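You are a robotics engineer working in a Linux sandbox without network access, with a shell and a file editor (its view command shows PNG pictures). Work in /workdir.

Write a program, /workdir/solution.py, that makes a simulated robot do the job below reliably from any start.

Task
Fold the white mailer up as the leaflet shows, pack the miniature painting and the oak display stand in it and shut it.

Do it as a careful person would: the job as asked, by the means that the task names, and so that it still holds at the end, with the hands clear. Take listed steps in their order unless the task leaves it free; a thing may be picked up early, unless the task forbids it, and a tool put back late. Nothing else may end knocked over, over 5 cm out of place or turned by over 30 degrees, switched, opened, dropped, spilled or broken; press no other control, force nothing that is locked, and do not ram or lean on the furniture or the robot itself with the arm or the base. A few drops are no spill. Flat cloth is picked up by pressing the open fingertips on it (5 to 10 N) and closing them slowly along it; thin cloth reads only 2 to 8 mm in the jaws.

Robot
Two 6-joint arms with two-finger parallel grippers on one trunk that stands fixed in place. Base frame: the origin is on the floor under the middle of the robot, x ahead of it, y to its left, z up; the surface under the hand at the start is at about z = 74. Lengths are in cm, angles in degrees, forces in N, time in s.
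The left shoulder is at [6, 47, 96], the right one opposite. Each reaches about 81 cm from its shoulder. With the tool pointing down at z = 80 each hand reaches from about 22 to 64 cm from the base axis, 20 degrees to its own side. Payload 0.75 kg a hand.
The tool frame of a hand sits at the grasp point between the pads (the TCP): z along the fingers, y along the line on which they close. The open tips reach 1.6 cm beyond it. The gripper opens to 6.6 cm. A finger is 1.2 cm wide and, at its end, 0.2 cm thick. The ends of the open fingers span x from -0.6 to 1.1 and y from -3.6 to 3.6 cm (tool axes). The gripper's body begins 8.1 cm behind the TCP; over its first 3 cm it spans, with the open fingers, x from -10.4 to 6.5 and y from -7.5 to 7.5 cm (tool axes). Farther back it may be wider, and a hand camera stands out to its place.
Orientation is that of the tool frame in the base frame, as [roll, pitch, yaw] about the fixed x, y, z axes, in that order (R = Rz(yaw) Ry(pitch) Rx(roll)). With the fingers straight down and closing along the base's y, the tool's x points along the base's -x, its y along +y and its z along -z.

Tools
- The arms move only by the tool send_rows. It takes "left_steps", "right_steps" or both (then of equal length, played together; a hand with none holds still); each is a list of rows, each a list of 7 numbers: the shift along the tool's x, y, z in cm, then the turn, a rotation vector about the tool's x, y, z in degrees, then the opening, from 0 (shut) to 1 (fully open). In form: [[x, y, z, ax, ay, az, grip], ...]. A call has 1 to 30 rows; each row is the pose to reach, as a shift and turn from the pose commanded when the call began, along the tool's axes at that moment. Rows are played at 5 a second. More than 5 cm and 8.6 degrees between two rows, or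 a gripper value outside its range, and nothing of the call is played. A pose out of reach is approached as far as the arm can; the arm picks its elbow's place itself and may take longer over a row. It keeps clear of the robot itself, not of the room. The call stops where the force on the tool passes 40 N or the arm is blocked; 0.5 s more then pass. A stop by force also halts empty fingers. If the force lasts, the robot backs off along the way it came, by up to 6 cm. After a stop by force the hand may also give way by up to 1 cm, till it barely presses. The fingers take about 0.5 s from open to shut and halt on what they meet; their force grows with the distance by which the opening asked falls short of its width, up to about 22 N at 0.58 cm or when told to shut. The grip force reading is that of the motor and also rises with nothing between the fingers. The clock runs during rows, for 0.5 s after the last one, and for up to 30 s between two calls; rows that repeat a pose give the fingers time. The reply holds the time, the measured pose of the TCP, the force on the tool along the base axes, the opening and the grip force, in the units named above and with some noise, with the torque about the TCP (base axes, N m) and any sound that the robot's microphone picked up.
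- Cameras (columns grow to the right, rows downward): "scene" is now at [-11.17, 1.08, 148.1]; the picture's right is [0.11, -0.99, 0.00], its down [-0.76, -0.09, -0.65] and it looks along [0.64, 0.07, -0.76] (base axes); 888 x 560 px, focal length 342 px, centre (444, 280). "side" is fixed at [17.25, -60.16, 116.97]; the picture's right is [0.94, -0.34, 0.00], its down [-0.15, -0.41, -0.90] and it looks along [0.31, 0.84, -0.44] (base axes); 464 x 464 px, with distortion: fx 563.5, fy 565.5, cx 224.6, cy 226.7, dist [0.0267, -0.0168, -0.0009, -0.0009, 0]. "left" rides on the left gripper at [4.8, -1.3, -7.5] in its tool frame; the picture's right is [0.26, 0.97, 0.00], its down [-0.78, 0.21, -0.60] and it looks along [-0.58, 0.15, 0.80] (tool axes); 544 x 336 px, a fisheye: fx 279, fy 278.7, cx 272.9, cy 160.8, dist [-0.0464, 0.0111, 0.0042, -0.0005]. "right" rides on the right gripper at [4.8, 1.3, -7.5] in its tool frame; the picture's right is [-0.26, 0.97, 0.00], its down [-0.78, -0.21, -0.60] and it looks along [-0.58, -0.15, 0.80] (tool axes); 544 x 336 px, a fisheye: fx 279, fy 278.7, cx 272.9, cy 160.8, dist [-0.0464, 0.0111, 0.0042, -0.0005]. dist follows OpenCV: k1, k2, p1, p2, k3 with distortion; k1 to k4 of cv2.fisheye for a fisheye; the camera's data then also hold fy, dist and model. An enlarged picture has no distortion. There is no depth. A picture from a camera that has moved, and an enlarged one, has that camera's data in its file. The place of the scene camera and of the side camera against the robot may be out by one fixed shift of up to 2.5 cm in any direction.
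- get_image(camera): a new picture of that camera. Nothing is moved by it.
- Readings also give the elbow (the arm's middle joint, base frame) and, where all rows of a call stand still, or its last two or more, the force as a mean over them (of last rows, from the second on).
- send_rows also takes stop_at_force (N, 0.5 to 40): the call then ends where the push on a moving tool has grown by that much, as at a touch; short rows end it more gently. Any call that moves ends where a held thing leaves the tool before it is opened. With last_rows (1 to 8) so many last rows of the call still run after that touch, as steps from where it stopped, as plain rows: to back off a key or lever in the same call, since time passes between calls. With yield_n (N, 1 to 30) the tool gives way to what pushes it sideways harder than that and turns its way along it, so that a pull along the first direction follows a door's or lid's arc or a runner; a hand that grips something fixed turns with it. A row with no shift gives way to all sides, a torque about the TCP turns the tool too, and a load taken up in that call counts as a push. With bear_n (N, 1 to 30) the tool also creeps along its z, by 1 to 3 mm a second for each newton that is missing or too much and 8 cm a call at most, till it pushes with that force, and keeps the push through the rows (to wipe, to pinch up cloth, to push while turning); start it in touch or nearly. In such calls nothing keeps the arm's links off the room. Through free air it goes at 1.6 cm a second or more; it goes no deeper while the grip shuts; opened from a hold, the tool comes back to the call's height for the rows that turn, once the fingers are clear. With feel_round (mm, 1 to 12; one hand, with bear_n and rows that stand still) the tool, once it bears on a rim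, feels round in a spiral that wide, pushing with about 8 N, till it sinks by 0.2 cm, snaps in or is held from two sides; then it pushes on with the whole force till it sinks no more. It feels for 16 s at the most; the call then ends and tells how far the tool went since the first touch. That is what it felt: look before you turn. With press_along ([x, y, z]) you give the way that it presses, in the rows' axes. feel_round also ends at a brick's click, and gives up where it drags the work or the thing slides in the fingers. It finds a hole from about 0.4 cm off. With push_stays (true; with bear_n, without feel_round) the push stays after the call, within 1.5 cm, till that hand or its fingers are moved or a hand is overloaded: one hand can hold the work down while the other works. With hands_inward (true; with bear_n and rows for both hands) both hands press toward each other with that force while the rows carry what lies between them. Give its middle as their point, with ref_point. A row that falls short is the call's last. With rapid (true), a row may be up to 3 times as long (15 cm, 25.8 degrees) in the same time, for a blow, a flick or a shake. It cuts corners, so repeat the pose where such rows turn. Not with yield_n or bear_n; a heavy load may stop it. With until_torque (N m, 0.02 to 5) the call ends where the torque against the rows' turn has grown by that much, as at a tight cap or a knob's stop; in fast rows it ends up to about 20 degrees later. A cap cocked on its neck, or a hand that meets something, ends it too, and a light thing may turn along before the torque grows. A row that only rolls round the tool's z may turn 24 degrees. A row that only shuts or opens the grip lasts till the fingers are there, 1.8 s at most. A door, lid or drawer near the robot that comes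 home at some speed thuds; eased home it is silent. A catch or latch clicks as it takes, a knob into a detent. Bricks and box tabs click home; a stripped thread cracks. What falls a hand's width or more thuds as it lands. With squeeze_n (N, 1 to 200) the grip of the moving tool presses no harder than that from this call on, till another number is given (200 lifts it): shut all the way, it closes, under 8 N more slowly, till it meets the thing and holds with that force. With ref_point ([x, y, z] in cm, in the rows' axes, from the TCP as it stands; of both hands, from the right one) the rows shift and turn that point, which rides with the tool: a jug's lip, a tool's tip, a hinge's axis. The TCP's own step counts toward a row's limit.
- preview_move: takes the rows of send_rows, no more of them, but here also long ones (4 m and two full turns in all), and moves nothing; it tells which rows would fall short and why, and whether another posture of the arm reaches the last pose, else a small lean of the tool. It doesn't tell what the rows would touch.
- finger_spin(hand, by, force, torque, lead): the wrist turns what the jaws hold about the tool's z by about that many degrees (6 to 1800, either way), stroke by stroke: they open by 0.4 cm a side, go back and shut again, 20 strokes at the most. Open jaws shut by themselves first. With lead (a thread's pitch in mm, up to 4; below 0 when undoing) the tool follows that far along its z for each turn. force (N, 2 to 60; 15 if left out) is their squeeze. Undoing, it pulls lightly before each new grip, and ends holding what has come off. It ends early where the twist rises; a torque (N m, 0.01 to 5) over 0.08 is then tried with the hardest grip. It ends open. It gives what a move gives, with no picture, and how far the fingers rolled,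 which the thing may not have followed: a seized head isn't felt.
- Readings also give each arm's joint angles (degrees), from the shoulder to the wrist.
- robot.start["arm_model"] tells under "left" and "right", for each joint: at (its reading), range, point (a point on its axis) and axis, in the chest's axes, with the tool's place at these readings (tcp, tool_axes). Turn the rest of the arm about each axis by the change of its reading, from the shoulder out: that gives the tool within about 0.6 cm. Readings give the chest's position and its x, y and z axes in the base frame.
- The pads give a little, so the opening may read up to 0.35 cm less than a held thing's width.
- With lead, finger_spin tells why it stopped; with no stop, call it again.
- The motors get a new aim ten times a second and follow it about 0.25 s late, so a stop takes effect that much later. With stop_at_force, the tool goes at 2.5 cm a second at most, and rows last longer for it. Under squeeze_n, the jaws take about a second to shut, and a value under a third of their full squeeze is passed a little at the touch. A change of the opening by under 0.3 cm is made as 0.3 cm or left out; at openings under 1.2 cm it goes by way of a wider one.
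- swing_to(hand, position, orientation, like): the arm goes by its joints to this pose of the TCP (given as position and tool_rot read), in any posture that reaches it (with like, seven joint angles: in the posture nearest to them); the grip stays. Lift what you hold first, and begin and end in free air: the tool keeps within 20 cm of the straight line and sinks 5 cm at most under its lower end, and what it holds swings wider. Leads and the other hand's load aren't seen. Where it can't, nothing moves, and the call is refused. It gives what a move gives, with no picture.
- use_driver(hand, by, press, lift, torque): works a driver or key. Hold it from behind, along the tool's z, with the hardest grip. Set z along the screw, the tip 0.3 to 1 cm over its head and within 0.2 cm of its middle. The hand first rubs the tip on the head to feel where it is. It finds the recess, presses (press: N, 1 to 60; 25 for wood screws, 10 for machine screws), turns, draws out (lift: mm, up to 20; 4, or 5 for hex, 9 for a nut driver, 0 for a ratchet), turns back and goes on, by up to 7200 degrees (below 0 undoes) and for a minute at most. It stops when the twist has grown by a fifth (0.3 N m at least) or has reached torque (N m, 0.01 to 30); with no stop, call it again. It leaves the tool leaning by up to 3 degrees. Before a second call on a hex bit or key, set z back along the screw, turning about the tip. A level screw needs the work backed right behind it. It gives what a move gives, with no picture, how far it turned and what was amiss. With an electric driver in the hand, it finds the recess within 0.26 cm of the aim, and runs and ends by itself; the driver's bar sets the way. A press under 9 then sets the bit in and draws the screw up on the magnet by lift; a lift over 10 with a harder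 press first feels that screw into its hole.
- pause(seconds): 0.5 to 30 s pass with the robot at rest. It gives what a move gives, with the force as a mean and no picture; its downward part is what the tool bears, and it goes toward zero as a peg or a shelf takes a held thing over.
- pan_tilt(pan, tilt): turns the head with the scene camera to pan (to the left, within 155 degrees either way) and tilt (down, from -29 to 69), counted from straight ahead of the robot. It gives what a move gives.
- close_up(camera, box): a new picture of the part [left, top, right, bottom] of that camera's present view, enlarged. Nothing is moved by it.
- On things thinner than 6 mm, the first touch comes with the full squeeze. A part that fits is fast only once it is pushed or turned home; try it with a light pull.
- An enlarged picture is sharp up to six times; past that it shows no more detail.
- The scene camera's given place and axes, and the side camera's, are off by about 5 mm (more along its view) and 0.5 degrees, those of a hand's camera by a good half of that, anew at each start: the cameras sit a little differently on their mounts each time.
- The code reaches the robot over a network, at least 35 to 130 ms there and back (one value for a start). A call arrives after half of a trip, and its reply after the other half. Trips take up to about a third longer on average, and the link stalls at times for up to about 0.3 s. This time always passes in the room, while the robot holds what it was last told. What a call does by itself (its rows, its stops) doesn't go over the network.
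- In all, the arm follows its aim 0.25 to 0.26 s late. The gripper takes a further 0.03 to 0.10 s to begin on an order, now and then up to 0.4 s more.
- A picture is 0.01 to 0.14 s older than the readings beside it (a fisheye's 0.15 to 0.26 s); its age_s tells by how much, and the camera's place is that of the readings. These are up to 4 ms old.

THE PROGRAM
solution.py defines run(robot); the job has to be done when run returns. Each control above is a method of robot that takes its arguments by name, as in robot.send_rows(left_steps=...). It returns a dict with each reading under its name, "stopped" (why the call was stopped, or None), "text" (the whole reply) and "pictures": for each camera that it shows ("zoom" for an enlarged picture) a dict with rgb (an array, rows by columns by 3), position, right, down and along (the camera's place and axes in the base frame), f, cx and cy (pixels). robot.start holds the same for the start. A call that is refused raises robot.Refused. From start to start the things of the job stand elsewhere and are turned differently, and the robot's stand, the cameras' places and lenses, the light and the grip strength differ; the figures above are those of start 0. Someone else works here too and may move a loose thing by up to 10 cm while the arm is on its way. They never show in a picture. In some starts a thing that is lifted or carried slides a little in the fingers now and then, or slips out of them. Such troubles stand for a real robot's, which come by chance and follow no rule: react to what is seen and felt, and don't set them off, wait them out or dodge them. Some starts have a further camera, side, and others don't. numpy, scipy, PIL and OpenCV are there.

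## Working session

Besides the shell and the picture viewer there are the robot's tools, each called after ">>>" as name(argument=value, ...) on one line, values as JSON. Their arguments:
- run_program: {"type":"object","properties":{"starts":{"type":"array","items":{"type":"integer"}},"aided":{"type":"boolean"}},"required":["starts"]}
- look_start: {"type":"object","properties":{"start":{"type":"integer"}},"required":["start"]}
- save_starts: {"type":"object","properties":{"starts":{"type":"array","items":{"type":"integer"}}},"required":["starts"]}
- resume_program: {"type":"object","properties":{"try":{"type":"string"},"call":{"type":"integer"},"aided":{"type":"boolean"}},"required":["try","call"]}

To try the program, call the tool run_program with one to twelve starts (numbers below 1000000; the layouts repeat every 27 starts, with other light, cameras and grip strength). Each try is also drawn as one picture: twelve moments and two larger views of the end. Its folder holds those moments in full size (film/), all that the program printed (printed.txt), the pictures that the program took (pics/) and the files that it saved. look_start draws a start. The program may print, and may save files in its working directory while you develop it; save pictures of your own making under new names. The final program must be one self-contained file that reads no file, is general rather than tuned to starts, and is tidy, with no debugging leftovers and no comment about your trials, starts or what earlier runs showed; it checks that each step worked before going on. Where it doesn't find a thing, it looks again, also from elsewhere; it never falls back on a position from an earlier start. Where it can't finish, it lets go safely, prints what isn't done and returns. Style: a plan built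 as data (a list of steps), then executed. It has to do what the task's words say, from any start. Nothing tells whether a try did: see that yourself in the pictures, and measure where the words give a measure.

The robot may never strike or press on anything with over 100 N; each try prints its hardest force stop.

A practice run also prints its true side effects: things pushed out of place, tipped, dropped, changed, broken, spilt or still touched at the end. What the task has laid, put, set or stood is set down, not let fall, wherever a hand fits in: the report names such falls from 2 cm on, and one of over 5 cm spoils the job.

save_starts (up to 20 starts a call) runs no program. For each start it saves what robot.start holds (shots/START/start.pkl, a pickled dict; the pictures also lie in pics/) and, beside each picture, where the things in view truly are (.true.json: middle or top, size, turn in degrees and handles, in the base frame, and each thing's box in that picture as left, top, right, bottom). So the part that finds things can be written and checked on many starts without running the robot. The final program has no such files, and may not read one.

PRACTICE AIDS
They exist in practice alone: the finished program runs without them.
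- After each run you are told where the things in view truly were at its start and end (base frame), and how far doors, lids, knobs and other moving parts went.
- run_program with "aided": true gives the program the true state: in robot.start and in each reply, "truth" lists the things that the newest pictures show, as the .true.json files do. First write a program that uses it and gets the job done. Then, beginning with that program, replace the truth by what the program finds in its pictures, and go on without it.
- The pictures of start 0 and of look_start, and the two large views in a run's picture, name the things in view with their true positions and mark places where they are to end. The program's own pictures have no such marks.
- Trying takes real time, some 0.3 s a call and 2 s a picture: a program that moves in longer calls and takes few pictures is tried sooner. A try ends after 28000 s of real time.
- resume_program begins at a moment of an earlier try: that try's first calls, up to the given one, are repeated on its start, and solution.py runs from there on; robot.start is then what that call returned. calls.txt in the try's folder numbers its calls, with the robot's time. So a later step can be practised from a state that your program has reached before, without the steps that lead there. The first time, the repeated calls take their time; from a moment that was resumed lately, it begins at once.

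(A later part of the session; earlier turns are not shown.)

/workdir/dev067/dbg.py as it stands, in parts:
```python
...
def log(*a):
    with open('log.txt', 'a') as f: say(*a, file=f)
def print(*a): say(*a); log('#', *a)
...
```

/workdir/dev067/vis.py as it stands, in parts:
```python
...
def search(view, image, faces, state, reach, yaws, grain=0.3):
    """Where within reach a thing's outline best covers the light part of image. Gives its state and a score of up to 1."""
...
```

```bash
cd /workdir && awk '/^== 14/{c++} c>=1' runs/068_start241/log.txt | grep -v -e aside -e 'land:' -e 'rise:' -e wait | cut -c1-230 | sed -n 108,150p; grep -n -A45 '^def sweep' dev/vis.py; grep -n 'LOCKED' dev/*.py | grep -v job
```

```text
1024 unbrace:2 r 9.26,4.06,2.29 m0.0,-0.1,-0.1 gap3.0 g0 F2,-1,-0 RbE=82
1025 unbrace:3 r 9.46,1.31,9.68 m-0.2,0.0,0.5 gap3.0 g0 F2,0,-10 
1026 press_home:8 l -8.90,-0.95,1.56 m-0.1,-0.3,-0.5 gap0.82 g25 F-2,-0,26 
1031 press_home:8 l -8.90,-0.95,1.56 m-0.1,-0.2,-0.5 gap0.82 g24 F-7,-1,30 
1035 press_home:8 l -8.89,-0.94,1.55 m-0.1,-0.3,-0.4 gap0.82 g24 F-7,-2,34 
1040 press_home:8 l -8.88,-0.94,1.54 m-0.1,-0.3,-0.4 gap0.82 g25 F-6,-2,33 
1045 press_home:10 l -8.93,-1.09,1.52 m-0.0,-0.1,-0.0 gap2.54 g1 F2,2,-0 box 35.3,5.4,-86 b=83 f=85 Lin=104 Ltop=58
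1046 grip:2 l -9.16,-1.29,1.43 m0.2,0.1,0.1 gap0.82 g24 F-0,1,-1 box 35.2,4.9,-86 Lin=116 Ltop=64
1048 press_home:8 l -8.84,-1.05,1.34 m-0.1,-0.2,-0.2 gap0.84 g24 F-15,-12,24 box 35.4,4.6,-87
1052 press_home:8 l -8.80,-1.00,1.30 m-0.2,-0.2,-0.2 gap0.84 g24 F6,2,26 Lin=114 Ltop=66
1057 press_home:8 l -8.81,-1.04,1.27 m-0.2,-0.2,-0.2 gap0.84 g24 F-4,0,23 
1062 press_home:8 l -8.83,-1.04,1.23 m-0.1,-0.2,-0.1 gap0.84 g24 F5,1,26 Lin=109 Ltop=71
1066 press_home:10 l -9.13,-1.26,1.18 m0.2,0.1,0.3 gap2.52 g0 F4,1,-3 box 35.3,4.8,-86 Ltop=73
1068 grip:2 l -9.04,-1.24,1.22 m0.1,0.0,0.3 gap0.84 g21 F6,2,-3 Lin=108
1070 press_home:8 l -8.97,-1.19,1.19 m0.0,-0.0,-0.1 gap0.84 g21 F-11,-8,22 
1074 press_home:8 l -8.93,-1.17,1.17 m-0.0,-0.0,-0.1 gap0.84 g21 F-8,-5,22 
1079 press_home:8 l -8.93,-1.16,1.15 m-0.0,-0.0,-0.1 gap0.84 g21 F8,1,18 Lin=106 Ltop=75
1083 press_home:8 l -8.94,-1.15,1.11 m-0.0,-0.0,-0.0 gap0.84 g20 F0,1,19 
1088 press_home:10 l -9.26,-1.31,1.10 m0.3,0.1,0.4 gap2.54 g0 F-1,-0,-2 box 35.2,4.8,-87 Ltop=75
1090 lock_side:17 l -11.05,-5.19,10.85 m0.1,-0.0,0.1 gap6.59 g0 F11,5,-7 
  look#73 scene ok 259 0.82 err 0.19,-0.02,0.01,-0.02,-0.00,-0.36 at 35.26,5.01,-86.41 off 0.1,0.2,0.6 f=84/84 b=85/83 lid=-1/-0 Lout=91/90 RfE=87/87 RbE=81/81
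== 15 push the right ears back in t=1096
== 16 fold and lock the right side t=1097
1103 hold_box:2 l -8.82,-2.45,9.96 m-0.2,0.1,0.0 gap3.49 g0 F-11,-4,3 
  look#74 left ok 61 0.59 err 0.02,0.05,-0.13,0.55,0.04,-0.12 at 35.24,5.02,-86.34 off 0.0,0.2,0.7
1106 hold_box:4 l -9.00,-2.37,3.65 m0.0,-0.0,-0.1 gap3.49 g0 F2,1,5 
1107 grip:2 l -8.98,-2.39,3.57 m0.0,-0.0,0.0 gap0.84 g22 F-9,-4,6 Lin=106
1109 hold_box:6 l -8.95,-2.38,3.56 m-0.0,-0.0,0.0 gap0.84 g22 F10,4,4 
1110 shove:3 l -8.85,-2.45,3.58 m-0.1,0.1,0.0 gap0.84 g22 F-10,-8,10 box 37.3,3.6,-91
1111 free_box:1 l -8.89,-2.44,3.58 m-0.1,0.0,0.0 gap3.55 g0 F-1,-2,-3 box 37.3,4.1,-91 Lin=91 Lout=87 Ltop=57
1113 free_box:2 l -9.12,-2.41,9.76 m0.2,0.0,0.2 gap3.55 g0 F-0,-0,-9 box 37.3,3.1,-89 b=79 f=83 LbE=82 LfE=84 Lin=70 Lout=52 Ltop=44
  look#75 scene ok 238 0.75 err -0.24,-0.01,0.01,-0.01,-0.00,0.40 at 37.36,3.39,-88.44 off 0.1,0.3,0.6 f=82/83 b=82/79 lid=-1/-0
1123 hold_box:2 l -8.73,-2.38,9.96 m-0.2,-0.0,0.0 gap3.38 g0 F-8,-5,3 
  look#76 left ok 58 0.54 err 0.03,-0.02,-0.11,0.42,0.03,-0.01 at 37.33,3.41,-88.44 off 0.0,0.3,0.6
1126 hold_box:4 l -7.59,-2.27,6.35 m-1.4,-0.1,-2.8 gap3.42 g1 F-2,-8,35 LbE=110 Lin=60 Lout=63 Ltop=55
1127 grip:2 l -7.62,-2.07,6.14 m-1.3,-0.3,-2.5 gap0.0 g16 F-4,-7,31 b=92 f=86 LbE=146 LfE=108 Lin=54 Lout=77 Ltop=59
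# Try 1 to fold and lock the right side: the left hand did not get hold of the card
1130 withdraw:5 l -7.33,-2.05,6.34 m-0.3,-0.0,-0.2 gap0.0 g16 F7,3,-5 box 37.4,2.9,-89 b=83 f=83 LbE=96 LfE=85 Lin=66 Lout=65 Ltop=50
1131 withdraw:11 l -7.92,-4.74,12.92 m-0.1,0.0,0.2 gap0.0 g16 F0,1,-9 b=80 LbE=85 Lout=52 Ltop=44
1132 withdraw:11 l -8.01,-4.74,12.82 m0.0,0.0,0.3 gap0.0 g16 F14,6,-4 
1134 withdraw:11 l -21.04,-4.75,16.98 m0.0,0.0,0.1 gap0.0 g16 F11,8,-4 
  look#77 scene ok 237 0.75 err 0.00,0.01,0.01,-0.01,-0.01,-0.01 at 37.44,3.20,-88.46 off 0.0,0.3,0.5 f=83/83 b=82/80 lid=-1/-0 Rout=-1/0 Rtop=2/0 Rin=23/23
1144 hold_box:2 l -8.93,-2.42,9.83 m-0.0,0.0,0.2 gap3.59 g0 F-9,-4,3 
265:def sweep(view, state, name):
266-    """The angle of a crease at which its panels' edges show best; for a side's outer crease, also those of its other two."""
267-    others, *_, shown = mailer_shape(view, state, [n for n in PANELS if n not in family(name)]).edges(state, True)
268-    taken = view.pixels(others[shown])
269-    if name.endswith('outer'):
270-        shapes = [dict(zip(family(name), angles)) for angles in [LOCKED]+[(outer, *bend) for outer in range(0, 76, 3) for bend in BENDS]]
271-        return max(shapes, key=lambda shape: mailer_shape(view, {**state, **shape}, family(name)).score({**state, **shape}, taken))
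272-    angles = np.arange(-10 if name.endswith('wing') else -4, RANGE.get(name, 120), 1.5)
273-    shape = mailer_shape(view, {**state, name: max(angles)}, family(name))
274-    scores = np.array([shape.score({**state, name: a}, taken) for a in angles])+0.4*(np.abs(angles-state.get(name, 0)) < 12)
275-    return {name: angles[(scores > scores.max()-0.3) & (np.abs(angles-angles[scores.argmax()]) < 15)].mean()}
276-
277-
278-def search(view, image, faces, state, reach, yaws, grain=0.3):
279-    """Where within reach a thing's outline best covers the light part of image. Gives its state and a score of up to 1."""
280-    eye, centre = view.at, np.array([state['x'], state['y']])
281-
282-    def cast(yaw):
283-        return [eye[:2]+(f[:, :2]-eye[:2])*(eye[2]-TABLE)/(eye[2]-f[:, 2:])-centre for f in faces({**state, 'yaw': yaw})]
284-    size, n = int(max(np.abs(np.concatenate(cast(yaw))).max()+2.5 for yaw in yaws)/grain), int(reach/grain)
285-    x, y = np.meshgrid(*(c+grain*np.arange(-size-n, size+n+1) for c in centre))
286-    px = view.pixels(np.stack([x, y, 0*x+TABLE], -1))
287-    flat, best = np.where(view.inside(px), sample(image, px), 0.5).astype(np.float32), (state, -1)
288-    for yaw in yaws:
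289-        mask = np.zeros((2*size+1, 2*size+1), np.uint8)
290-        for face in cast(yaw):
291-            cv2.fillPoly(mask, [np.round(face/grain+size).astype(np.int32)], 1)
292-        ring = cv2.dilate(mask, cv2.getStructuringElement(cv2.MORPH_ELLIPSE, (13, 13)))-mask
293-        _, score, _, at = cv2.minMaxLoc(cv2.matchTemplate(flat, (mask/mask.sum()-ring/ring.sum()).astype(np.float32), cv2.TM_CCORR))
294-        if score > best[1]:
295-            best = {**state, 'x': centre[0]+grain*(at[0]-n), 'y': centre[1]+grain*(at[1]-n), 'yaw': yaw}, score
296-    return best
297-
298-
299-def card_pixels(view):
300-    """1 for white card, 0 for other things, and between the two where the dark robot hides the table."""
301-    red, _ = view.colour()
302-    return 0.5+(np.clip((0.13-np.abs(red-0.19))/0.07, 0, 1)-0.5)*np.clip((view.rgb.max(2)-70)/25, 0, 1)
303-
304-
305-def solid_pixels(view):
306-    """The same, with 1 for all that is not the table."""
307-    red, _ = view.colour()
308-    return 0.5+(np.clip((red-0.1)/0.06, 0, 1)-0.5)*np.clip(np.maximum((view.rgb.max(2)-60)/25, (red-0.36)/0.08), 0, 1)
309-
310-
dev/fold.py:308:        self.state.update(zip(family(f'{hand} outer'), LOCKED), **dict.fromkeys(EARS[hand], 90))
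dev/vis.py:5:LOCKED = (90, 80, 100)                                        # the outer, top and inner creases of a locked side
dev/vis.py:270:        shapes = [dict(zip(family(name), angles)) for angles in [LOCKED]+[(outer, *bend) for outer in range(0, 76, 3) for bend in BENDS]]
```

```bash
cd /workdir && cat dev/vis.py | sed -n 1,300p
```

```text
# ---------------------------------------------------------------- the mailer's shape
THICK = 0.3
RANGE = {'front': 96, 'back': 96, 'lid': 94}                  # how far a crease can stand folded, if not 120
LOCKED = (90, 80, 100)                                        # the outer, top and inner creases of a locked side
BENDS = ((1, 23), (8, 35), (20, 48), (34, 70), (46, 55))      # how the top and inner creases of an open side may stand


def cut_panels():
    """name: (parent, point on the crease, way out from the crease, cut edges), all in the flat blank's frame."""
    def arc(cx, cy, r, a, b, n=5):
        return [(cx+r*cosd(t), cy+r*sind(t)) for t in np.linspace(a, b, n)]
    ear = [(8.97, 5.95), (13.75, 5.95), (14.1, 6.3), (14.1, 9.75), (11.6, 11.2), (8.97, 11.37)]
    inner = [(15.92, 5.4), (21.4, 5.07), (21.4, 4.05), (21.7, 3.95), (21.7, 2.0), (21.4, 1.9)]
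    wing = [(8.18, 11.85), (9, 12), (10, 12.45), (11, 13.35), (12, 14.7), (13.1, 16.4), (13.1, 20.1), (8.18, 21.82)]
    tuck = [(7.7, 22.5), *arc(5.6, 25.7, 2.1, 0, 90)]
    panels = {
        'floor': (None, (0, 0), (0, 0), [[(-9.32, -5.65)], [(9.32, -5.65)], [(9.32, 5.65)], [(-9.32, 5.65)]]),
        'front': ('floor', (0, -5.65), (0, -1),
                  [[(8.97, -5.65)], [(8.97, -11.55), *arc(0, -11.55, 1.2, 0, 180), (-8.97, -11.55)], [(-8.97, -5.65)]]),
        'back': ('floor', (0, 5.65), (0, 1), [[(8.97, 5.65)], [(8.97, 11.55)], [(-8.97, 11.55)], [(-8.97, 5.65)]]),
        'lid': ('back', (0, 11.55), (0, 1), [[(8.18, 11.55)], [(8.18, 22.5)], [(-8.18, 22.5)], [(-8.18, 11.55)]]),
        'tuck': ('lid', (0, 22.5), (0, 1), [tuck+[(-x, y) for x, y in tuck[::-1]]])}
    for side, s in SIDE.items():
        for name, parent, crease, cuts in (
                ('front ear', 'front', 8.99, [[(x, -y) for x, y in ear]]),
                ('back ear', 'back', 8.99, [ear]),
                ('outer', 'floor', 9.32, [[(9.32, 5.8), (15.22, 5.8)], [(15.22, -5.8), (9.32, -5.8)]]),
                ('top', f'{side} outer', 15.22, [[(15.22, 5.4), (15.92, 5.4)], [(15.92, -5.4), (15.22, -5.4)]]),
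                ('inner', f'{side} top', 15.92, [inner+[(x, -y) for x, y in inner[::-1]]]),
                ('wing', 'lid', 8.18, [wing])):
            panels[f'{side} {name}'] = (parent, (s*crease, 0), (s, 0), [[(s*x, y) for x, y in cut] for cut in cuts])
    return panels


PANELS = cut_panels()
OUTLINES = {name: np.array([p for cut in cuts for p in cut], float) for name, (_, _, _, cuts) in PANELS.items()}


def rim(name, spacing=0.5):
    """Points along a panel's cut edges, and the way out of the panel at each."""
    x, y = OUTLINES[name].T
    sense = np.sign(np.sum(x*np.roll(y, -1)-y*np.roll(x, -1)))
    points = []
    for cut in PANELS[name][3]:
        for a, b in zip(np.array(cut[:-1]), np.array(cut[1:])):
            n, d = int(round(np.linalg.norm(b-a)/spacing)), unit(b-a)
            points += [(*(a+(b-a)*(i+0.5)/n), sense*d[1], -sense*d[0]) for i in range(n)]
    return np.array(points).reshape(-1, 4)


def crease_line(name, spacing=0.5):
    """Points along the crease by which a panel hangs on its parent."""
    _, at, way, _ = PANELS[name]
    corners = OUTLINES[name][np.abs((OUTLINES[name]-at)@way) < 0.1]
    return np.linspace(corners.min(0), corners.max(0), int(np.ptp(corners, axis=0).max()/spacing))[1:-1]


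RIMS = {name: rim(name) for name in PANELS}
CREASES = {name: crease_line(name) for name in PANELS if PANELS[name][0]}


def family(name):
    """A panel and all that hang on it."""
    return [name]+[n for child in PANELS if PANELS[child][0] == name for n in family(child)]


def placed(state):
    """Axes and origin of every panel, for a state with x, y, yaw and the creases' angles."""
    panels = {'floor': (rot('z', state['yaw']), np.array([state['x'], state['y'], TABLE+THICK/2]))}
    for name, (parent, at, way, _) in PANELS.items():
        if parent:
            (R, p), at, a = panels[parent], np.array([*at, 0.]), state.get(name, 0.)
            K = np.array([[0, 0, -way[0]], [0, 0, -way[1]], [way[0], way[1], 0]])
            fold = np.eye(3)+sind(a)*K+(1-cosd(a))*K@K
            panels[name] = (R@fold, p+R@(at-fold@at))
    return panels


def over(name, points):
    """Which points, given in a panel's own frame, lie over it."""
    a, b, x, y = OUTLINES[name], np.roll(OUTLINES[name], -1, 0), points[:, :1], points[:, 1:2]
    dx, dy = (b-a).T
    crossing = ((a[:, 1] > y) != (b[:, 1] > y)) & (x < a[:, 0]+(y-a[:, 1])*dx/np.where(dy, dy, 1))
    return crossing.sum(1) % 2 == 1


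def hidden(points, eye, panels, dark):
    """Which edge points the eye cannot make out: a panel hides them, or they are not dark and have a white panel behind them."""
    out = np.zeros(len(points), bool)
    for name, (R, p) in panels.items():
        a, b = (eye-p)@R, (points-p)@R
        t = a[2]/(a[2]-b[:, 2]+1e-9)
        out |= over(name, a+t[:, None]*(b-a)) & (t > 0) & ((t < 1) | ~dark) & (np.abs(b[:, 2]) > THICK)
    return out


# ---------------------------------------------------------------- pictures
class View:
    """A picture, with its camera turned about pivot and shifted from the place that is given for it."""

    def __init__(self, picture, pivot=np.zeros(3), shift=np.zeros(3), R=np.eye(3)):
        self.rgb = np.asarray(picture['rgb'])[..., :3].astype(np.float32)
        self.pivot = pivot+shift
        self.at = self.pivot+R@(np.array(picture['position'], float)-pivot)
        self.axes = R@Rot.from_matrix(np.column_stack([picture[k] for k in ('right', 'down', 'along')])).as_matrix()
        self.f = np.array([picture['f'], picture.get('fy') or picture['f']], float)
        self.centre = np.array([picture['cx'], picture['cy']], float)
        self.fisheye = picture['dist'] if 'fish' in str(picture.get('model')) else None

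    def pose(self, state):
        """The camera's place and axes, with the further errors that state may hold."""
        error = np.array([state.get(k, 0.) for k in CAMERA])
        R = turn(error[3:])
        return self.pivot+error[:3]+R@(self.at-self.pivot), R@self.axes

    def pixels(self, points, state={}):
        at, axes = self.pose(state)
        v = (np.asarray(points, float)-at)@axes
        if self.fisheye is None:
            scale = 1/np.maximum(v[..., 2], 1e-3)
        else:
            r = np.hypot(v[..., 0], v[..., 1])+1e-9
            t = np.arctan2(r, v[..., 2])
            scale = t*(1+sum(k*t**(2*i+2) for i, k in enumerate(self.fisheye)))/r
        return v[..., :2]*scale[..., None]*self.f+self.centre

    def inside(self, px, margin=3):
        return np.all((px > margin) & (px < np.array(self.rgb.shape[1::-1])-margin), axis=-1)

    @cached_property
    def whiteness(self):
        return cv2.GaussianBlur(self.rgb[..., [0, 2]].min(2), (0, 0), 0.8)

    @cached_property
    def lit(self):
        """Low where the dark robot is in the way."""
        return cv2.dilate(cv2.GaussianBlur(self.rgb.max(2), (0, 0), 1.5), np.ones((7, 7), np.uint8))

    def darkness(self):
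        return 255-2*cv2.GaussianBlur(np.minimum(self.rgb.max(2), 125), (0, 0), 0.8)

    def colour(self):
        """How much redder and bluer than the blue table each pixel is, against its green."""
        logs = np.log(cv2.GaussianBlur(self.rgb, (0, 0), 0.8)+10)
        tint = logs[..., [0, 2]]-logs[..., 1:2]
        cool = (tint[..., 1]-tint[..., 0])*(self.rgb[..., 2] > 60)
        return np.moveaxis(tint-np.median(tint[cool > np.percentile(cool, 96)-0.12], axis=0), -1, 0)


def sample(image, px):
    px = (px-0.5).astype(np.float32)
    return cv2.remap(image, px[..., 0], px[..., 1], cv2.INTER_LINEAR, borderMode=cv2.BORDER_REPLICATE)


@dataclass
class Shape:
    """Something in a view that is lighter in image than floor and than its surround.

    edges(state, sight) gives points on its edges and, if sight is set, the way out of it and along the edge at each, and which show."""
    view: View
    image: np.ndarray
    floor: float
    edges: Callable

    def across(self, state, reach, n=41):
        """How the image drops along short lines across the edges."""
        view = self.view
        points, out, along, shown = self.edges(state, True)
        px = view.pixels(points, state)
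        tangent = view.pixels(points+0.1*along, state)-px
        normal = tangent[:, ::-1]*[1, -1]/(np.linalg.norm(tangent, axis=1, keepdims=True)+1e-9)
        widen = np.sum((view.pixels(points+0.1*out, state)-px)*normal, 1)/0.1
        normal *= np.sign(widen)[:, None]
        scale = view.f[0]/np.linalg.norm(points-view.pose(state)[0], axis=1)
        steps = np.linspace(-1, 1, n)*np.maximum(reach*scale, 3)[:, None]
        line = px[:, None]+steps[..., None]*normal[:, None]
        gap = np.maximum(1.2, 0.03*scale)[:, None, None]*normal[:, None]
        inner, outer = (sum(sample(self.image, line+s*gap+k*tangent[:, None]) for k in (-1.5, 0, 1.5))/3 for s in (-1, 1))
        drop = (inner-outer)/(inner+20)*(inner > self.floor)
        return px, normal, scale, steps, drop, shown & view.inside(px) & (np.abs(widen) > 0.12*scale)

    def score(self, state, taken):
        """How well the edges show, leaving out those that fall on the pixels taken by other edges."""
        px, _, scale, _, drop, shown = self.across(state, 0.22, 9)
        free = np.linalg.norm(px[:, None]-taken, axis=2).min(1) > 0.35*scale
        return np.sum(np.minimum(drop.max(1), 0.2)[shown & free]-0.07)

    def snap(self, state, spread, reaches):
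        """Moves the values named in spread (their likely errors) till the edges lie on those in the picture."""
        keys, sigma = list(spread), np.array(list(spread.values()), float)
        value = first = np.array([state.get(k, 0.) for k in keys])

        def at(values):
            return {**state, **dict(zip(keys, values))}

        def misses(values):
            now = at(values)
            return (np.sum((self.view.pixels(self.edges(now, False), now)-target)*normal, 1)/scale)[good]
        for reach in reaches:
            px, normal, scale, steps, drop, shown = self.across(at(value), reach)
            n = drop.shape[1]
            best = np.argmax(drop*(1-0.3*np.linspace(-1, 1, n)**2), 1)
            peak = drop[np.arange(len(px)), best]
            weight = np.clip(drop-0.7*peak[:, None], 0, None)*(np.abs(np.arange(n)-best[:, None]) <= 6)+1e-12
            good = shown & (peak > 0.12) & (best > 0) & (best < n-1)
            target = px+((weight*steps).sum(1)/weight.sum(1))[:, None]*normal
            miss, step = misses(value), np.zeros(len(keys))
            slope = np.column_stack([(misses(value+d)-miss)/0.01 for d in np.diag(sigma*0.01)])
            for tolerance in reach*np.array([0.5, 0.3, 0.2, 0.2, 0.2]):
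                w = 1/(1+((miss+slope@step)/tolerance)**2)**2/(3*tolerance)**2
                firmness = slope.T@(slope*w[:, None])+np.eye(len(keys))
                step = -np.linalg.solve(firmness, slope.T@(w*miss)+(value-first)/sigma)
            value = value+step*sigma
        hits = np.sum(np.abs(misses(value)) < 0.09)
        return Fit(at(value), np.linalg.inv(firmness)*np.outer(sigma, sigma), hits, hits/max(shown.sum(), 20))


@dataclass
class Fit:
    state: dict
    doubt: np.ndarray           # covariance of the values that were moved
    hits: int                   # edge points that were found
    share: float                # the same, as a share of those that should show


def mailer_shape(view, state, names=tuple(PANELS)):
    """The cut edges of these panels, and those of their folded creases that stand out against the background."""
    walled = [f'{side} {part}' for side in SIDE if state.get(f'{side} top', 0) > 60 for part in ('front ear', 'back ear', 'inner')]
    cut = [n for n in names if n not in walled]
    folded = [n for n in cut if n in CREASES and state.get(n, 0) > 35]
    lift = {}

    def edges(now, sight):
        panels, eye = placed(now), view.pose(now)[0]
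        points = np.concatenate([line[n][:, :2]@panels[n][0].T[:2]+panels[n][1] for line, some in ((RIMS, cut), (CREASES, folded)) for n in some])
        if not sight:
            return points+lift['all']
        parts = []
        for n in cut:
            R, p = panels[n]
            out, face = RIMS[n][:, 2:]@R.T[:2], np.sign((eye-p)@R[:, 2])*R[:, 2]
            ray = eye-p-RIMS[n][:, :2]@R.T[:2]
            dark = np.sum(out*ray, 1) > 0.25*np.linalg.norm(ray, axis=1)                          # the cut face shows
            parts.append((0*out+face, out-dark[:, None]*face, np.cross(out, R[:, 2]), np.ones(len(out), bool), dark))
        for n in folded:
            (parent, _, way, _), (R, p) = PANELS[n], panels[n]
            leaves = np.array([R[:, :2]@way, -panels[parent][0][:, :2]@way])
            along = np.cross(leaves[0], R[:, 2])
            out = unit(np.cross(along, p+R[:, :2]@CREASES[n][0]-eye))
            out, each = -out*np.sign(leaves[0]@out), np.ones((len(CREASES[n]), 1))
            gap = parent == 'lid' and now.get('lid', 0) > 75                                     # the dark inside shows beside it
            parts.append((each*out, each*out, each*along, each[:, 0]*(leaves@out).max() < -0.08+gap, each[:, 0]*gap > 0))
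        face, out, along, shown, dark = (np.concatenate(v) for v in zip(*parts))
        lift['all'] = face*THICK/2
        points += lift['all']
        return points, out, along, shown & ~hidden(points, eye, panels, dark) & (sample(view.lit, view.pixels(points, now)[None])[0] > 70)
    return Shape(view, view.whiteness, 70, edges)


def mailer_faces(state):
    return [OUTLINES[name]@R.T[:2]+p for name, (R, p) in placed(state).items()]


def sweep(view, state, name):
    """The angle of a crease at which its panels' edges show best; for a side's outer crease, also those of its other two."""
    others, *_, shown = mailer_shape(view, state, [n for n in PANELS if n not in family(name)]).edges(state, True)
    taken = view.pixels(others[shown])
    if name.endswith('outer'):
        shapes = [dict(zip(family(name), angles)) for angles in [LOCKED]+[(outer, *bend) for outer in range(0, 76, 3) for bend in BENDS]]
        return max(shapes, key=lambda shape: mailer_shape(view, {**state, **shape}, family(name)).score({**state, **shape}, taken))
    angles = np.arange(-10 if name.endswith('wing') else -4, RANGE.get(name, 120), 1.5)
    shape = mailer_shape(view, {**state, name: max(angles)}, family(name))
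    scores = np.array([shape.score({**state, name: a}, taken) for a in angles])+0.4*(np.abs(angles-state.get(name, 0)) < 12)
    return {name: angles[(scores > scores.max()-0.3) & (np.abs(angles-angles[scores.argmax()]) < 15)].mean()}


def search(view, image, faces, state, reach, yaws, grain=0.3):
    """Where within reach a thing's outline best covers the light part of image. Gives its state and a score of up to 1."""
    eye, centre = view.at, np.array([state['x'], state['y']])

    def cast(yaw):
        return [eye[:2]+(f[:, :2]-eye[:2])*(eye[2]-TABLE)/(eye[2]-f[:, 2:])-centre for f in faces({**state, 'yaw': yaw})]
    size, n = int(max(np.abs(np.concatenate(cast(yaw))).max()+2.5 for yaw in yaws)/grain), int(reach/grain)
    x, y = np.meshgrid(*(c+grain*np.arange(-size-n, size+n+1) for c in centre))
    px = view.pixels(np.stack([x, y, 0*x+TABLE], -1))
    flat, best = np.where(view.inside(px), sample(image, px), 0.5).astype(np.float32), (state, -1)
    for yaw in yaws:
        mask = np.zeros((2*size+1, 2*size+1), np.uint8)
        for face in cast(yaw):
            cv2.fillPoly(mask, [np.round(face/grain+size).astype(np.int32)], 1)
        ring = cv2.dilate(mask, cv2.getStructuringElement(cv2.MORPH_ELLIPSE, (13, 13)))-mask
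        _, score, _, at = cv2.minMaxLoc(cv2.matchTemplate(flat, (mask/mask.sum()-ring/ring.sum()).astype(np.float32), cv2.TM_CCORR))
        if score > best[1]:
            best = {**state, 'x': centre[0]+grain*(at[0]-n), 'y': centre[1]+grain*(at[1]-n), 'yaw': yaw}, score
    return best


def card_pixels(view):
    """1 for white card, 0 for other things, and between the two where the dark robot hides the table."""
```

```bash
cd /workdir && python3 - <<'E'
import glob,re
for f in sorted(glob.glob('runs/06[5-8]_*/log.txt')):
    out=[];step=None
    for l in open(f):
        m=re.match(r'== (\d+) (.*) t=',l)
        if m:
            step=m[2]
            if 'lock' in step: out.append('|')
        if step and 'lock' in step:
            if 'heard' in l: out.append('CLICK' if 'click' in l else 'snd')
            if 'press_home:8' in l: out.append('p')
            if 'press_home:10' in l: out.append('/')
            if l.startswith('# Try'): out.append('TRY')
            m=re.search(r' f=(\d+)/(\d+) b=(\d+)/(\d+).* Lout=4',l)
            if m and 'left' in step: out.append(f'({m[1]}/{m[2]},{m[3]}/{m[4]})')
    print(f.split('/')[1],' '.join(out))
E
grep -h heard runs/068_start2*/log.txt | cut -c1-200 | sort | uniq -c | sort -rn | head
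```

```text
065_start1 | (86/86,86/85) CLICK | CLICK
065_start10 | (87/87,88/87) CLICK | CLICK
065_start13 | (86/85,87/85) CLICK | CLICK
065_start15 | (88/88,87/87) CLICK | CLICK
065_start16 | (90/90,89/88) CLICK | CLICK
065_start2 | (87/88,86/84) CLICK | CLICK
065_start8 | (88/88,88/87) TRY TRY TRY (84/83,81/81) (86/85,85/86) | CLICK TRY TRY TRY TRY
065_start9 | (85/85,90/90) CLICK | CLICK
066_start8 | (87/88,88/87) p CLICK / | p CLICK p /
067_start119 | (88/88,88/87) p CLICK / | p p CLICK /
067_start120 | (86/87,88/86) p p p CLICK / | p p p CLICK /
067_start152 | TRY TRY TRY TRY TRY
067_start153 | (87/87,86/85) p CLICK p / | p p CLICK /
067_start181 | TRY TRY TRY TRY TRY
067_start182 | (86/87,86/86) p p CLICK / | p p CLICK p /
067_start27 | TRY TRY TRY TRY TRY
067_start30 | (87/88,89/87) p p CLICK p / | p p CLICK /
067_start58 | TRY (86/86,89/89) p CLICK p / | p CLICK p /
067_start59 | (87/87,89/88) p p p CLICK / | p CLICK p /
067_start87 | (86/87,88/86) p p CLICK / | p CLICK p /
067_start88 | (86/86,90/90) p CLICK p / | p CLICK p /
068_start152 | (87/88,86/85) p CLICK / | p p CLICK /
068_start181 | (85/85,86/86) p p CLICK p / | p CLICK /
068_start200 | (85/86,87/86) p CLICK / | p p CLICK /
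068_start213 | (87/88,89/88) p p CLICK p / | p p CLICK /
068_start241 | (86/86,92/90) p p p p / p p p p / p p p p / TRY (91/90,90/89) p p p TRY (91/91,86/85) p p p p / p p p p / p p p p / | TRY TRY TRY TRY TRY
068_start27 | (86/87,89/88) p CLICK / | p CLICK p /
068_start274 | (86/86,89/88) p p CLICK / | p p CLICK p /
068_start305 | (88/88,89/88) p CLICK / | p p p CLICK /
068_start58 | (89/90,90/90) p CLICK / | p p CLICK /
068_start59 | (87/88,88/87) p CLICK p / | p CLICK p /
068_start8 | (87/87,90/89) p p CLICK / | p p CLICK /
068_start88 | (86/86,89/89) p CLICK p / | p p CLICK /
      5   ! pause ['heard: click, click']
      3   ! send_rows ['heard: click, click']
```

```bash
cd /workdir && awk '/^== 9 /{c=1} /^== 10 /{c=0} c' runs/068_start181/log.txt | grep -v -e aside -e 'land:' -e 'rise:' -e wait | cut -c1-250 | head -70; grep -m3 -B3 -A3 'reach' runs/068_start181/calls.txt | cut -c1-300
```

```text
== 9 raise the back wall t=380
387 hold:4 r 3.12,-1.69,9.01 m-0.1,0.1,-0.0 gap6.58 g0 F16,-16,0 
  look#41 right ok 123 0.85 err 0.05,-0.06,-0.07,-0.20,-0.20,0.20 at 33.06,8.84,-65.29 off 0.5,-0.2,-0.3
  touched right 0.39 -> 0.41
  ! send_rows ["right hand out of reach, approached as far as the arm can: row 2 (row 2: the arm would meet the robot's body; short by 0.5 cm and 1.0 degrees)"]
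394 hold:7 r 2.98,-1.55,0.38 m0.0,0.0,0.0 gap6.58 g0 F7,-7,-0 
# Try 1 to raise the back wall: a pose is out of reach
395 withdraw:5 r 2.97,-1.54,0.42 m0.0,-0.0,-0.0 gap6.58 g0 F7,-7,-0 box 32.6,9.1,-65
396 withdraw:11 r 2.87,-3.39,7.23 m0.1,0.0,0.4 gap6.58 g0 F-17,16,-6 
397 withdraw:11 r 2.87,-3.37,11.67 m0.1,0.0,0.3 gap6.58 g0 F1,-0,-8 
400 withdraw:11 r 20.92,-2.95,16.03 m0.1,-0.4,-0.0 gap6.58 g0 F-8,15,-2 
  look#42 scene ok 303 0.80 err -0.13,0.01,0.01,0.02,0.01,0.31 at 33.10,8.82,-65.03 off 0.5,-0.2,-0.0 f=82/81 b=-0/-0
411 hold:4 r 2.98,-1.57,8.99 m0.0,-0.0,0.0 gap6.58 g0 F17,-17,0 
  look#43 right ok 123 0.84 err 0.02,-0.03,-0.05,-0.06,-0.20,0.17 at 33.09,8.84,-65.18 off 0.5,-0.2,-0.2
  touched right 0.41 -> 0.43
  ! send_rows ["right hand out of reach, approached as far as the arm can: row 2 (row 2: the arm would meet the robot's body; short by 0.8 cm and 1.0 degrees)"]
417 hold:7 r 2.96,-1.54,0.38 m0.0,0.0,-0.0 gap6.58 g0 F-1,-0,1 
# Try 2 to raise the back wall: a pose is out of reach
418 withdraw:5 r 2.95,-1.53,0.39 m0.0,-0.0,-0.0 gap6.61 g0 F-0,1,-0 
420 withdraw:11 r 3.06,-3.55,7.16 m-0.1,0.2,0.5 gap6.58 g0 F-15,16,-6 
421 withdraw:11 r 2.94,-3.44,11.63 m0.0,0.1,0.4 gap6.58 g0 F0,0,-9 
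423 withdraw:11 r 21.06,-3.43,15.77 m-0.1,0.1,0.2 gap6.58 g0 F-10,15,-1 
  look#44 scene ok 307 0.81 err -0.04,0.08,0.01,0.01,0.00,-0.01 at 33.09,8.78,-64.99 off 0.5,-0.2,0.0 f=82/81 b=-0/-0
434 hold:4 r 2.92,-1.59,9.10 m0.1,-0.0,-0.1 gap6.58 g0 F17,-17,0 
  look#45 right ok 124 0.84 err 0.05,0.01,-0.02,-0.03,-0.02,0.20 at 33.05,8.77,-65.17 off 0.5,-0.2,-0.2
  touched right 0.40 -> 0.42
  ! send_rows ["right hand out of reach, approached as far as the arm can: row 1 (row 1: the arm would meet the robot's body; short by 0.7 cm and 1.0 degrees)"]
440 hold:7 r 3.01,-1.61,0.39 m0.0,0.0,0.0 gap6.61 g0 F-0,-0,1 
# Try 3 to raise the back wall: a pose is out of reach
441 withdraw:5 r 3.01,-1.59,0.41 m0.0,-0.0,-0.0 gap6.61 g0 F-1,0,1 
443 withdraw:11 r 2.81,-3.49,7.26 m0.2,0.1,0.4 gap6.58 g0 F-15,16,-6 
444 withdraw:11 r 2.99,-3.52,11.52 m0.0,0.1,0.5 gap6.58 g0 F0,0,-9 
446 withdraw:11 r 20.80,-3.15,15.93 m0.2,-0.3,0.1 gap6.58 g0 F-8,15,-3 
  look#46 scene ok 306 0.81 err -0.03,0.05,0.01,0.01,0.00,0.00 at 33.11,8.79,-64.96 off 0.5,-0.2,0.0 f=82/81 b=-0/-0
457 hold:4 r 2.97,-1.76,8.86 m0.0,0.2,0.1 gap6.58 g0 F17,-17,0 
  look#47 right ok 120 0.83 err 0.04,-0.03,-0.02,-0.02,-0.15,0.15 at 33.08,8.81,-65.10 off 0.5,-0.2,-0.1
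  touched right 0.51 -> 0.49
462 hold:7 r 2.93,-1.56,0.35 m0.1,-0.0,-0.1 gap6.58 g0 F12,-13,20 
465 raise_back:13 l -15.03,14.65,4.97 o10.50 m0.0,0.1,0.0 gap6.58 g0 F1,3,5 
  touched left 0.29 -> 0.17
468 track:4 l -15.00,14.78,0.83 o6.34 m0.0,0.0,0.1 gap6.58 g0 F5,8,-12 
469 track:4 l -13.85,14.84,0.74 o6.27 m-0.2,-0.0,0.0 gap6.58 g0 F-7,-6,6 
470 track:4 l -12.22,14.81,0.39 o5.91 m-0.2,-0.0,0.1 gap6.58 g0 F-6,-6,7 
472 track:4 l -10.76,14.98,0.29 o5.83 m0.1,-0.2,0.1 gap6.58 g0 F-8,-7,7 
473 track:4 l -8.92,14.77,0.35 o5.90 m0.0,-0.1,0.1 gap6.61 g0 F-8,-7,6 LW=24
474 track:4 l -8.78,14.54,1.16 o6.66 m0.2,0.1,0.5 gap6.61 g1 F-0,4,-13 b=6 LW=27
475 track:4 l -8.05,14.94,1.98 o7.48 m0.3,-0.1,0.6 gap6.61 g1 F-7,-2,-12 box 33.1,8.9,-67 b=11 f=79 LW=32 lid=2
481 raise_back:19 l -7.81,4.36,8.71 o9.90 m0.1,-0.1,0.3 gap6.61 g1 F4,7,6 b=104 LW=20 lid=4
501 raise_back:23 l -16.60,12.79,10.42 o15.42 m-0.1,-0.2,-0.0 gap6.58 g0 F6,8,-8 b=57
  look#48 scene ok 259 0.72 err -0.25,-0.10,-0.01,0.01,0.00,0.74 at 33.51,8.85,-67.65 off 0.4,-0.1,-0.7 f=79/78 b=60/57 lid=1/1
```

```bash
cd /workdir && awk '/^== 1 /{c=1} /^== 2 /{c=0} /^== 18 /{c=1} /^== 19 /{c=0} c' runs/068_start200/log.txt | grep -v -e aside -e 'land:' -e wait | cut -c1-220 | head -110
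```

```text
== 1 move the stand clear of the folding t=54
  spot#15 stand scene 39.87,-19.42,32.48 34 0.40 true 39.5,-19.4,74.8,-147
57 take:2 r 24.39,21.95,11.41 m-0.1,0.0,0.0 gap6.6 g0 F17,-6,-1 
58 take:4 r 24.22,21.96,8.37 m0.0,0.0,0.1 gap6.6 g0 F-4,1,6 
  spot#16 stand right 39.60,-19.43,33.88 35 0.42 true 39.5,-19.4,74.8,-147
60 take:4 r 24.39,21.74,4.46 m0.0,0.0,-0.0 gap6.6 g0 F-4,3,5 
  spot#17 stand right 39.64,-19.43,33.46 43 0.51 true 39.5,-19.4,74.8,-147
62 take:9 r 24.49,21.87,2.64 m-0.1,-0.1,0.0 gap6.6 g0 F-5,2,6 
64 take:10 r 24.55,21.68,0.26 m-0.2,0.1,0.2 gap6.6 g0 F10,-3,6 
65 grip:2 r 24.44,21.83,0.30 m-0.1,-0.0,0.2 gap4.17 g15 F-9,3,-2 
67 rise:2 r 24.53,21.77,1.66 m-0.1,0.0,0.3 gap4.15 g14 F4,-1,-9 stand 39.4,-19.4,76.2,-147
  ! send_rows ['stopped in row 6 (right hand): the held thing left the tool; the commanded pose is now the measured one']
73 park:20 r 25.04,32.13,2.02 m-0.1,-0.0,-0.1 gap2.65 g0 F15,-10,4 stand 41.0,-20.4,74.8,-152
# Try 1 to move the stand clear of the folding: the oak display stand is not in the hand
74 withdraw:5 r 25.05,32.15,2.03 m-0.0,-0.0,-0.0 gap4.15 g0 F-0,0,-1 
75 withdraw:11 r 25.08,32.17,9.39 m-0.0,-0.1,0.1 gap4.15 g0 F2,0,-9 
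76 withdraw:11 r 25.05,32.06,11.88 m-0.0,0.1,0.1 gap4.15 g0 F1,-2,-10 
77 withdraw:11 r 25.09,32.10,15.94 m-0.1,0.0,0.1 gap4.15 g0 F2,-0,-11 
  look#18 scene ok 352 0.97 err -0.00,0.00,-0.00,-0.01,0.00,-0.01 at 34.44,12.87,-122.66 off 0.0,-0.1,0.3
  spot#19 stand scene 41.37,-20.47,29.12 30 0.36 true 41.0,-20.4,74.8,-152
83 take:2 r 24.36,23.82,11.45 m-0.0,0.0,0.0 gap6.6 g0 F16,-6,-1 
84 take:4 r 24.29,23.70,8.32 m0.0,0.1,0.1 gap6.6 g0 F-4,2,6 
  spot#20 stand right 41.10,-20.45,29.26 31 0.37 true 41.0,-20.4,74.8,-152
86 take:4 r 24.52,23.55,4.33 m-0.1,0.0,0.1 gap6.6 g0 F-2,2,5 
  spot#21 stand right 41.10,-20.42,28.59 43 0.51 true 41.0,-20.4,74.8,-152
88 take:9 r 24.44,23.57,2.66 m-0.0,-0.0,-0.0 gap6.6 g0 F-4,3,6 
90 take:10 r 24.47,23.57,0.39 m-0.0,-0.0,0.1 gap6.6 g0 F5,-1,5 
91 grip:2 r 24.44,23.51,0.38 m-0.0,0.1,0.1 gap4.18 g15 F-5,3,-2 stand 40.9,-20.2,74.9,-152
93 rise:2 r 24.54,23.57,1.71 m-0.1,0.0,0.2 gap4.15 g14 F3,-1,-8 stand 40.9,-20.3,76.2,-152
96 park:20 r 25.00,32.11,1.90 m-0.0,0.0,0.1 gap4.15 g14 F15,-10,5 stand 47.8,-25.3,76.4,179
97 park:22 r 25.15,32.05,0.37 m-0.2,0.1,0.1 gap4.15 g14 F9,-5,5 stand 47.7,-25.4,74.9,179
98 let_go:2 r 24.93,32.14,0.35 m0.1,-0.0,0.1 gap6.54 g0 F-15,9,-7 
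100 let_go:3 r 25.02,32.16,3.20 m-0.0,-0.0,0.3 gap6.54 g0 F3,-2,-10 
101 rise:2 r 24.92,32.20,11.84 m0.1,-0.1,0.2 gap6.54 g0 F3,-1,-10 
  look#22 scene ok 352 0.97 err -0.00,0.00,-0.00,-0.01,-0.00,-0.01 at 34.44,12.87,-122.66 off 0.0,-0.1,0.3
== 18 pack the stand t=977
  spot#78 stand scene 47.97,-25.26,-1.21 30 0.36 true 47.7,-25.4,74.8,179
984 take:2 r 29.83,8.31,11.22 m0.1,-0.0,-0.0 gap6.6 g0 F9,-12,2 
985 take:4 r 29.78,8.34,8.24 m0.1,-0.1,-0.1 gap6.6 g0 F-3,3,6 
  spot#79 stand right 47.93,-25.31,-0.55 35 0.70 true 47.7,-25.4,74.8,179
987 take:4 r 30.08,9.27,4.36 m-0.1,0.0,-0.0 gap6.6 g0 F7,-12,4 
  spot#80 stand right 47.94,-25.34,-0.85 36 0.68 true 47.7,-25.4,74.8,179
989 take:9 r 30.05,9.74,2.64 m-0.0,0.0,-0.1 gap6.6 g0 F6,-13,5 
990 take:10 r 30.07,10.39,0.35 m-0.0,-0.1,0.1 gap6.6 g0 F7,-13,6 
992 grip:2 r 30.04,10.21,0.32 m-0.0,0.1,0.1 gap4.17 g15 F-5,9,-2 stand 47.7,-25.2,74.9,179
994 rise:2 r 30.10,10.21,2.69 m-0.1,0.1,0.3 gap4.15 g15 F0,0,-10 stand 47.7,-25.2,77.2,179
  ! send_rows ['stopped in row 10 (right hand): the held thing left the tool; the commanded pose is now the measured one']
1000 pack:16 r 21.07,-4.13,3.83 m-0.1,0.1,0.2 gap2.69 g0 F-3,3,6 stand 41.8,-23.5,74.8,180
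# Try 1 to pack the stand: the oak display stand is not in the hand
1001 withdraw:5 r 21.03,-4.19,3.78 m0.0,0.1,0.0 gap4.18 g0 F-1,0,-3 
1002 withdraw:11 r 21.03,-5.98,10.94 m0.0,0.1,0.2 gap4.18 g0 F1,0,-10 
1003 withdraw:11 r 21.04,-6.00,11.86 m0.0,0.1,0.1 gap4.18 g0 F1,-1,-11 
1004 withdraw:11 r 21.02,-6.05,15.76 m0.0,0.1,0.2 gap4.18 g0 F2,-1,-11 
  look#81 scene ok 203 0.80 err 0.00,0.01,0.00,0.01,-0.00,-0.00 at 37.62,4.68,-90.02 off 0.2,0.2,-0.0 f=89/89 b=90/89 lid=-1/0
  spot#82 stand scene 42.24,-23.38,0.43 21 0.25 true 41.8,-23.5,74.8,180
1012 take:2 r 28.09,6.59,11.19 m-0.0,0.1,-0.0 gap6.56 g0 F10,-19,-2 
1013 take:4 r 27.96,6.55,8.19 m0.1,0.1,-0.0 gap6.56 g0 F-2,4,6 
  spot#83 stand right 42.01,-23.45,0.07 36 0.49 true 41.8,-23.5,74.8,180
1015 take:4 r 28.02,5.37,4.27 m0.1,0.1,0.0 gap6.56 g0 F-2,4,5 
  spot#84 stand right 42.08,-23.42,0.00 34 0.46 true 41.8,-23.5,74.8,180
1017 take:9 r 28.12,4.99,2.52 m-0.0,0.0,0.1 gap6.56 g0 F-2,5,5 
1018 take:10 r 28.07,4.50,0.41 m0.0,-0.0,0.0 gap6.56 g0 F-2,4,5 
1020 grip:2 r 28.15,4.44,0.35 m-0.1,0.0,0.1 gap4.17 g14 F-7,12,-1 stand 41.8,-23.3,74.9,179
1022 rise:2 r 28.24,4.34,2.61 m-0.1,0.1,0.4 gap4.15 g14 F1,-4,-8 stand 41.6,-23.4,77.1,180
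1029 pack:16 r 21.12,-4.02,3.80 m-0.1,0.0,0.2 gap4.15 g14 F0,0,6 stand 33.6,-16.3,78.0,0 tilt2
1031 pack:18 r 12.95,-3.10,9.08 m0.1,0.1,-0.1 gap4.15 g14 F15,-9,1 stand 34.5,-8.1,83.2,-1 tilt1
  look#85 right NO 34 0.39 err 0.13,0.07,-0.09,0.28,-0.09,-0.21 at 37.62,4.68,-90.02 off 0.2,0.2,-0.0
  look#86 scene ok 169 0.77 err 0.01,-0.02,0.00,0.00,0.00,-0.09 at 37.63,4.70,-89.93 off 0.2,0.2,0.1
1034 pack:20 r 3.20,-2.18,8.55 m0.0,0.2,-0.1 gap4.15 g14 F22,-11,-0 stand 35.5,1.7,82.7,0 tilt1
  slide#87 -0.12
1036 pack:22 r 3.18,0.85,7.57 m0.0,0.1,-0.1 gap4.15 g14 F24,-14,-0 stand 38.5,1.7,81.7,0 tilt1
1039 pack:24 r 3.17,1.06,0.98 m0.0,-0.1,-0.2 gap4.15 g14 F12,-8,7 stand 38.7,1.7,75.2,0 tilt1
  ! send_rows ['stopped in row 2 (right hand): the force on the tool passed its limit at 40 N (the readings are from after the stop); the commanded pose is now the measured one']
1041 let_go:2 r 3.26,1.11,0.77 m0.0,-0.0,-0.0 gap4.85 g0 F9,-5,-0 painting 37.9,7.6,75.2,-1
# Try 2 to pack the stand: stopped in row 2 (right hand): the force on the tool passed its limit at 40 N (the readings are from after the stop); the commanded pose is now the measured one
1042 withdraw:5 r 3.23,1.11,0.84 m0.0,0.0,-0.1 gap6.34 g0 F17,-11,-0 painting 37.8,8.1,75.2,-2
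1044 withdraw:11 r 3.21,-0.81,7.60 m-0.0,0.0,0.4 gap6.34 g0 F-17,9,-7 
1045 withdraw:11 r 3.20,-0.80,11.66 m0.0,0.0,0.3 gap6.34 g0 F-3,2,-8 
1047 withdraw:11 r 20.84,-0.78,15.84 m0.2,0.0,0.2 gap6.34 g0 F-16,11,-1 
  look#88 scene ok 201 0.79 err 0.01,0.01,0.00,0.01,-0.00,-0.02 at 37.58,4.57,-89.88 off 0.3,0.2,0.1 f=89/89 b=90/89 lid=-1/0
  spot#89 stand scene 39.10,1.63,-0.30 23 0.27 true 38.7,1.6,75.1,0
  look#90 scene ok 204 0.81 err 0.01,0.01,0.00,0.01,-0.00,-0.03 at 37.58,4.57,-89.89 off 0.3,0.2,0.1 f=89/89 b=90/89 lid=-1/0
```

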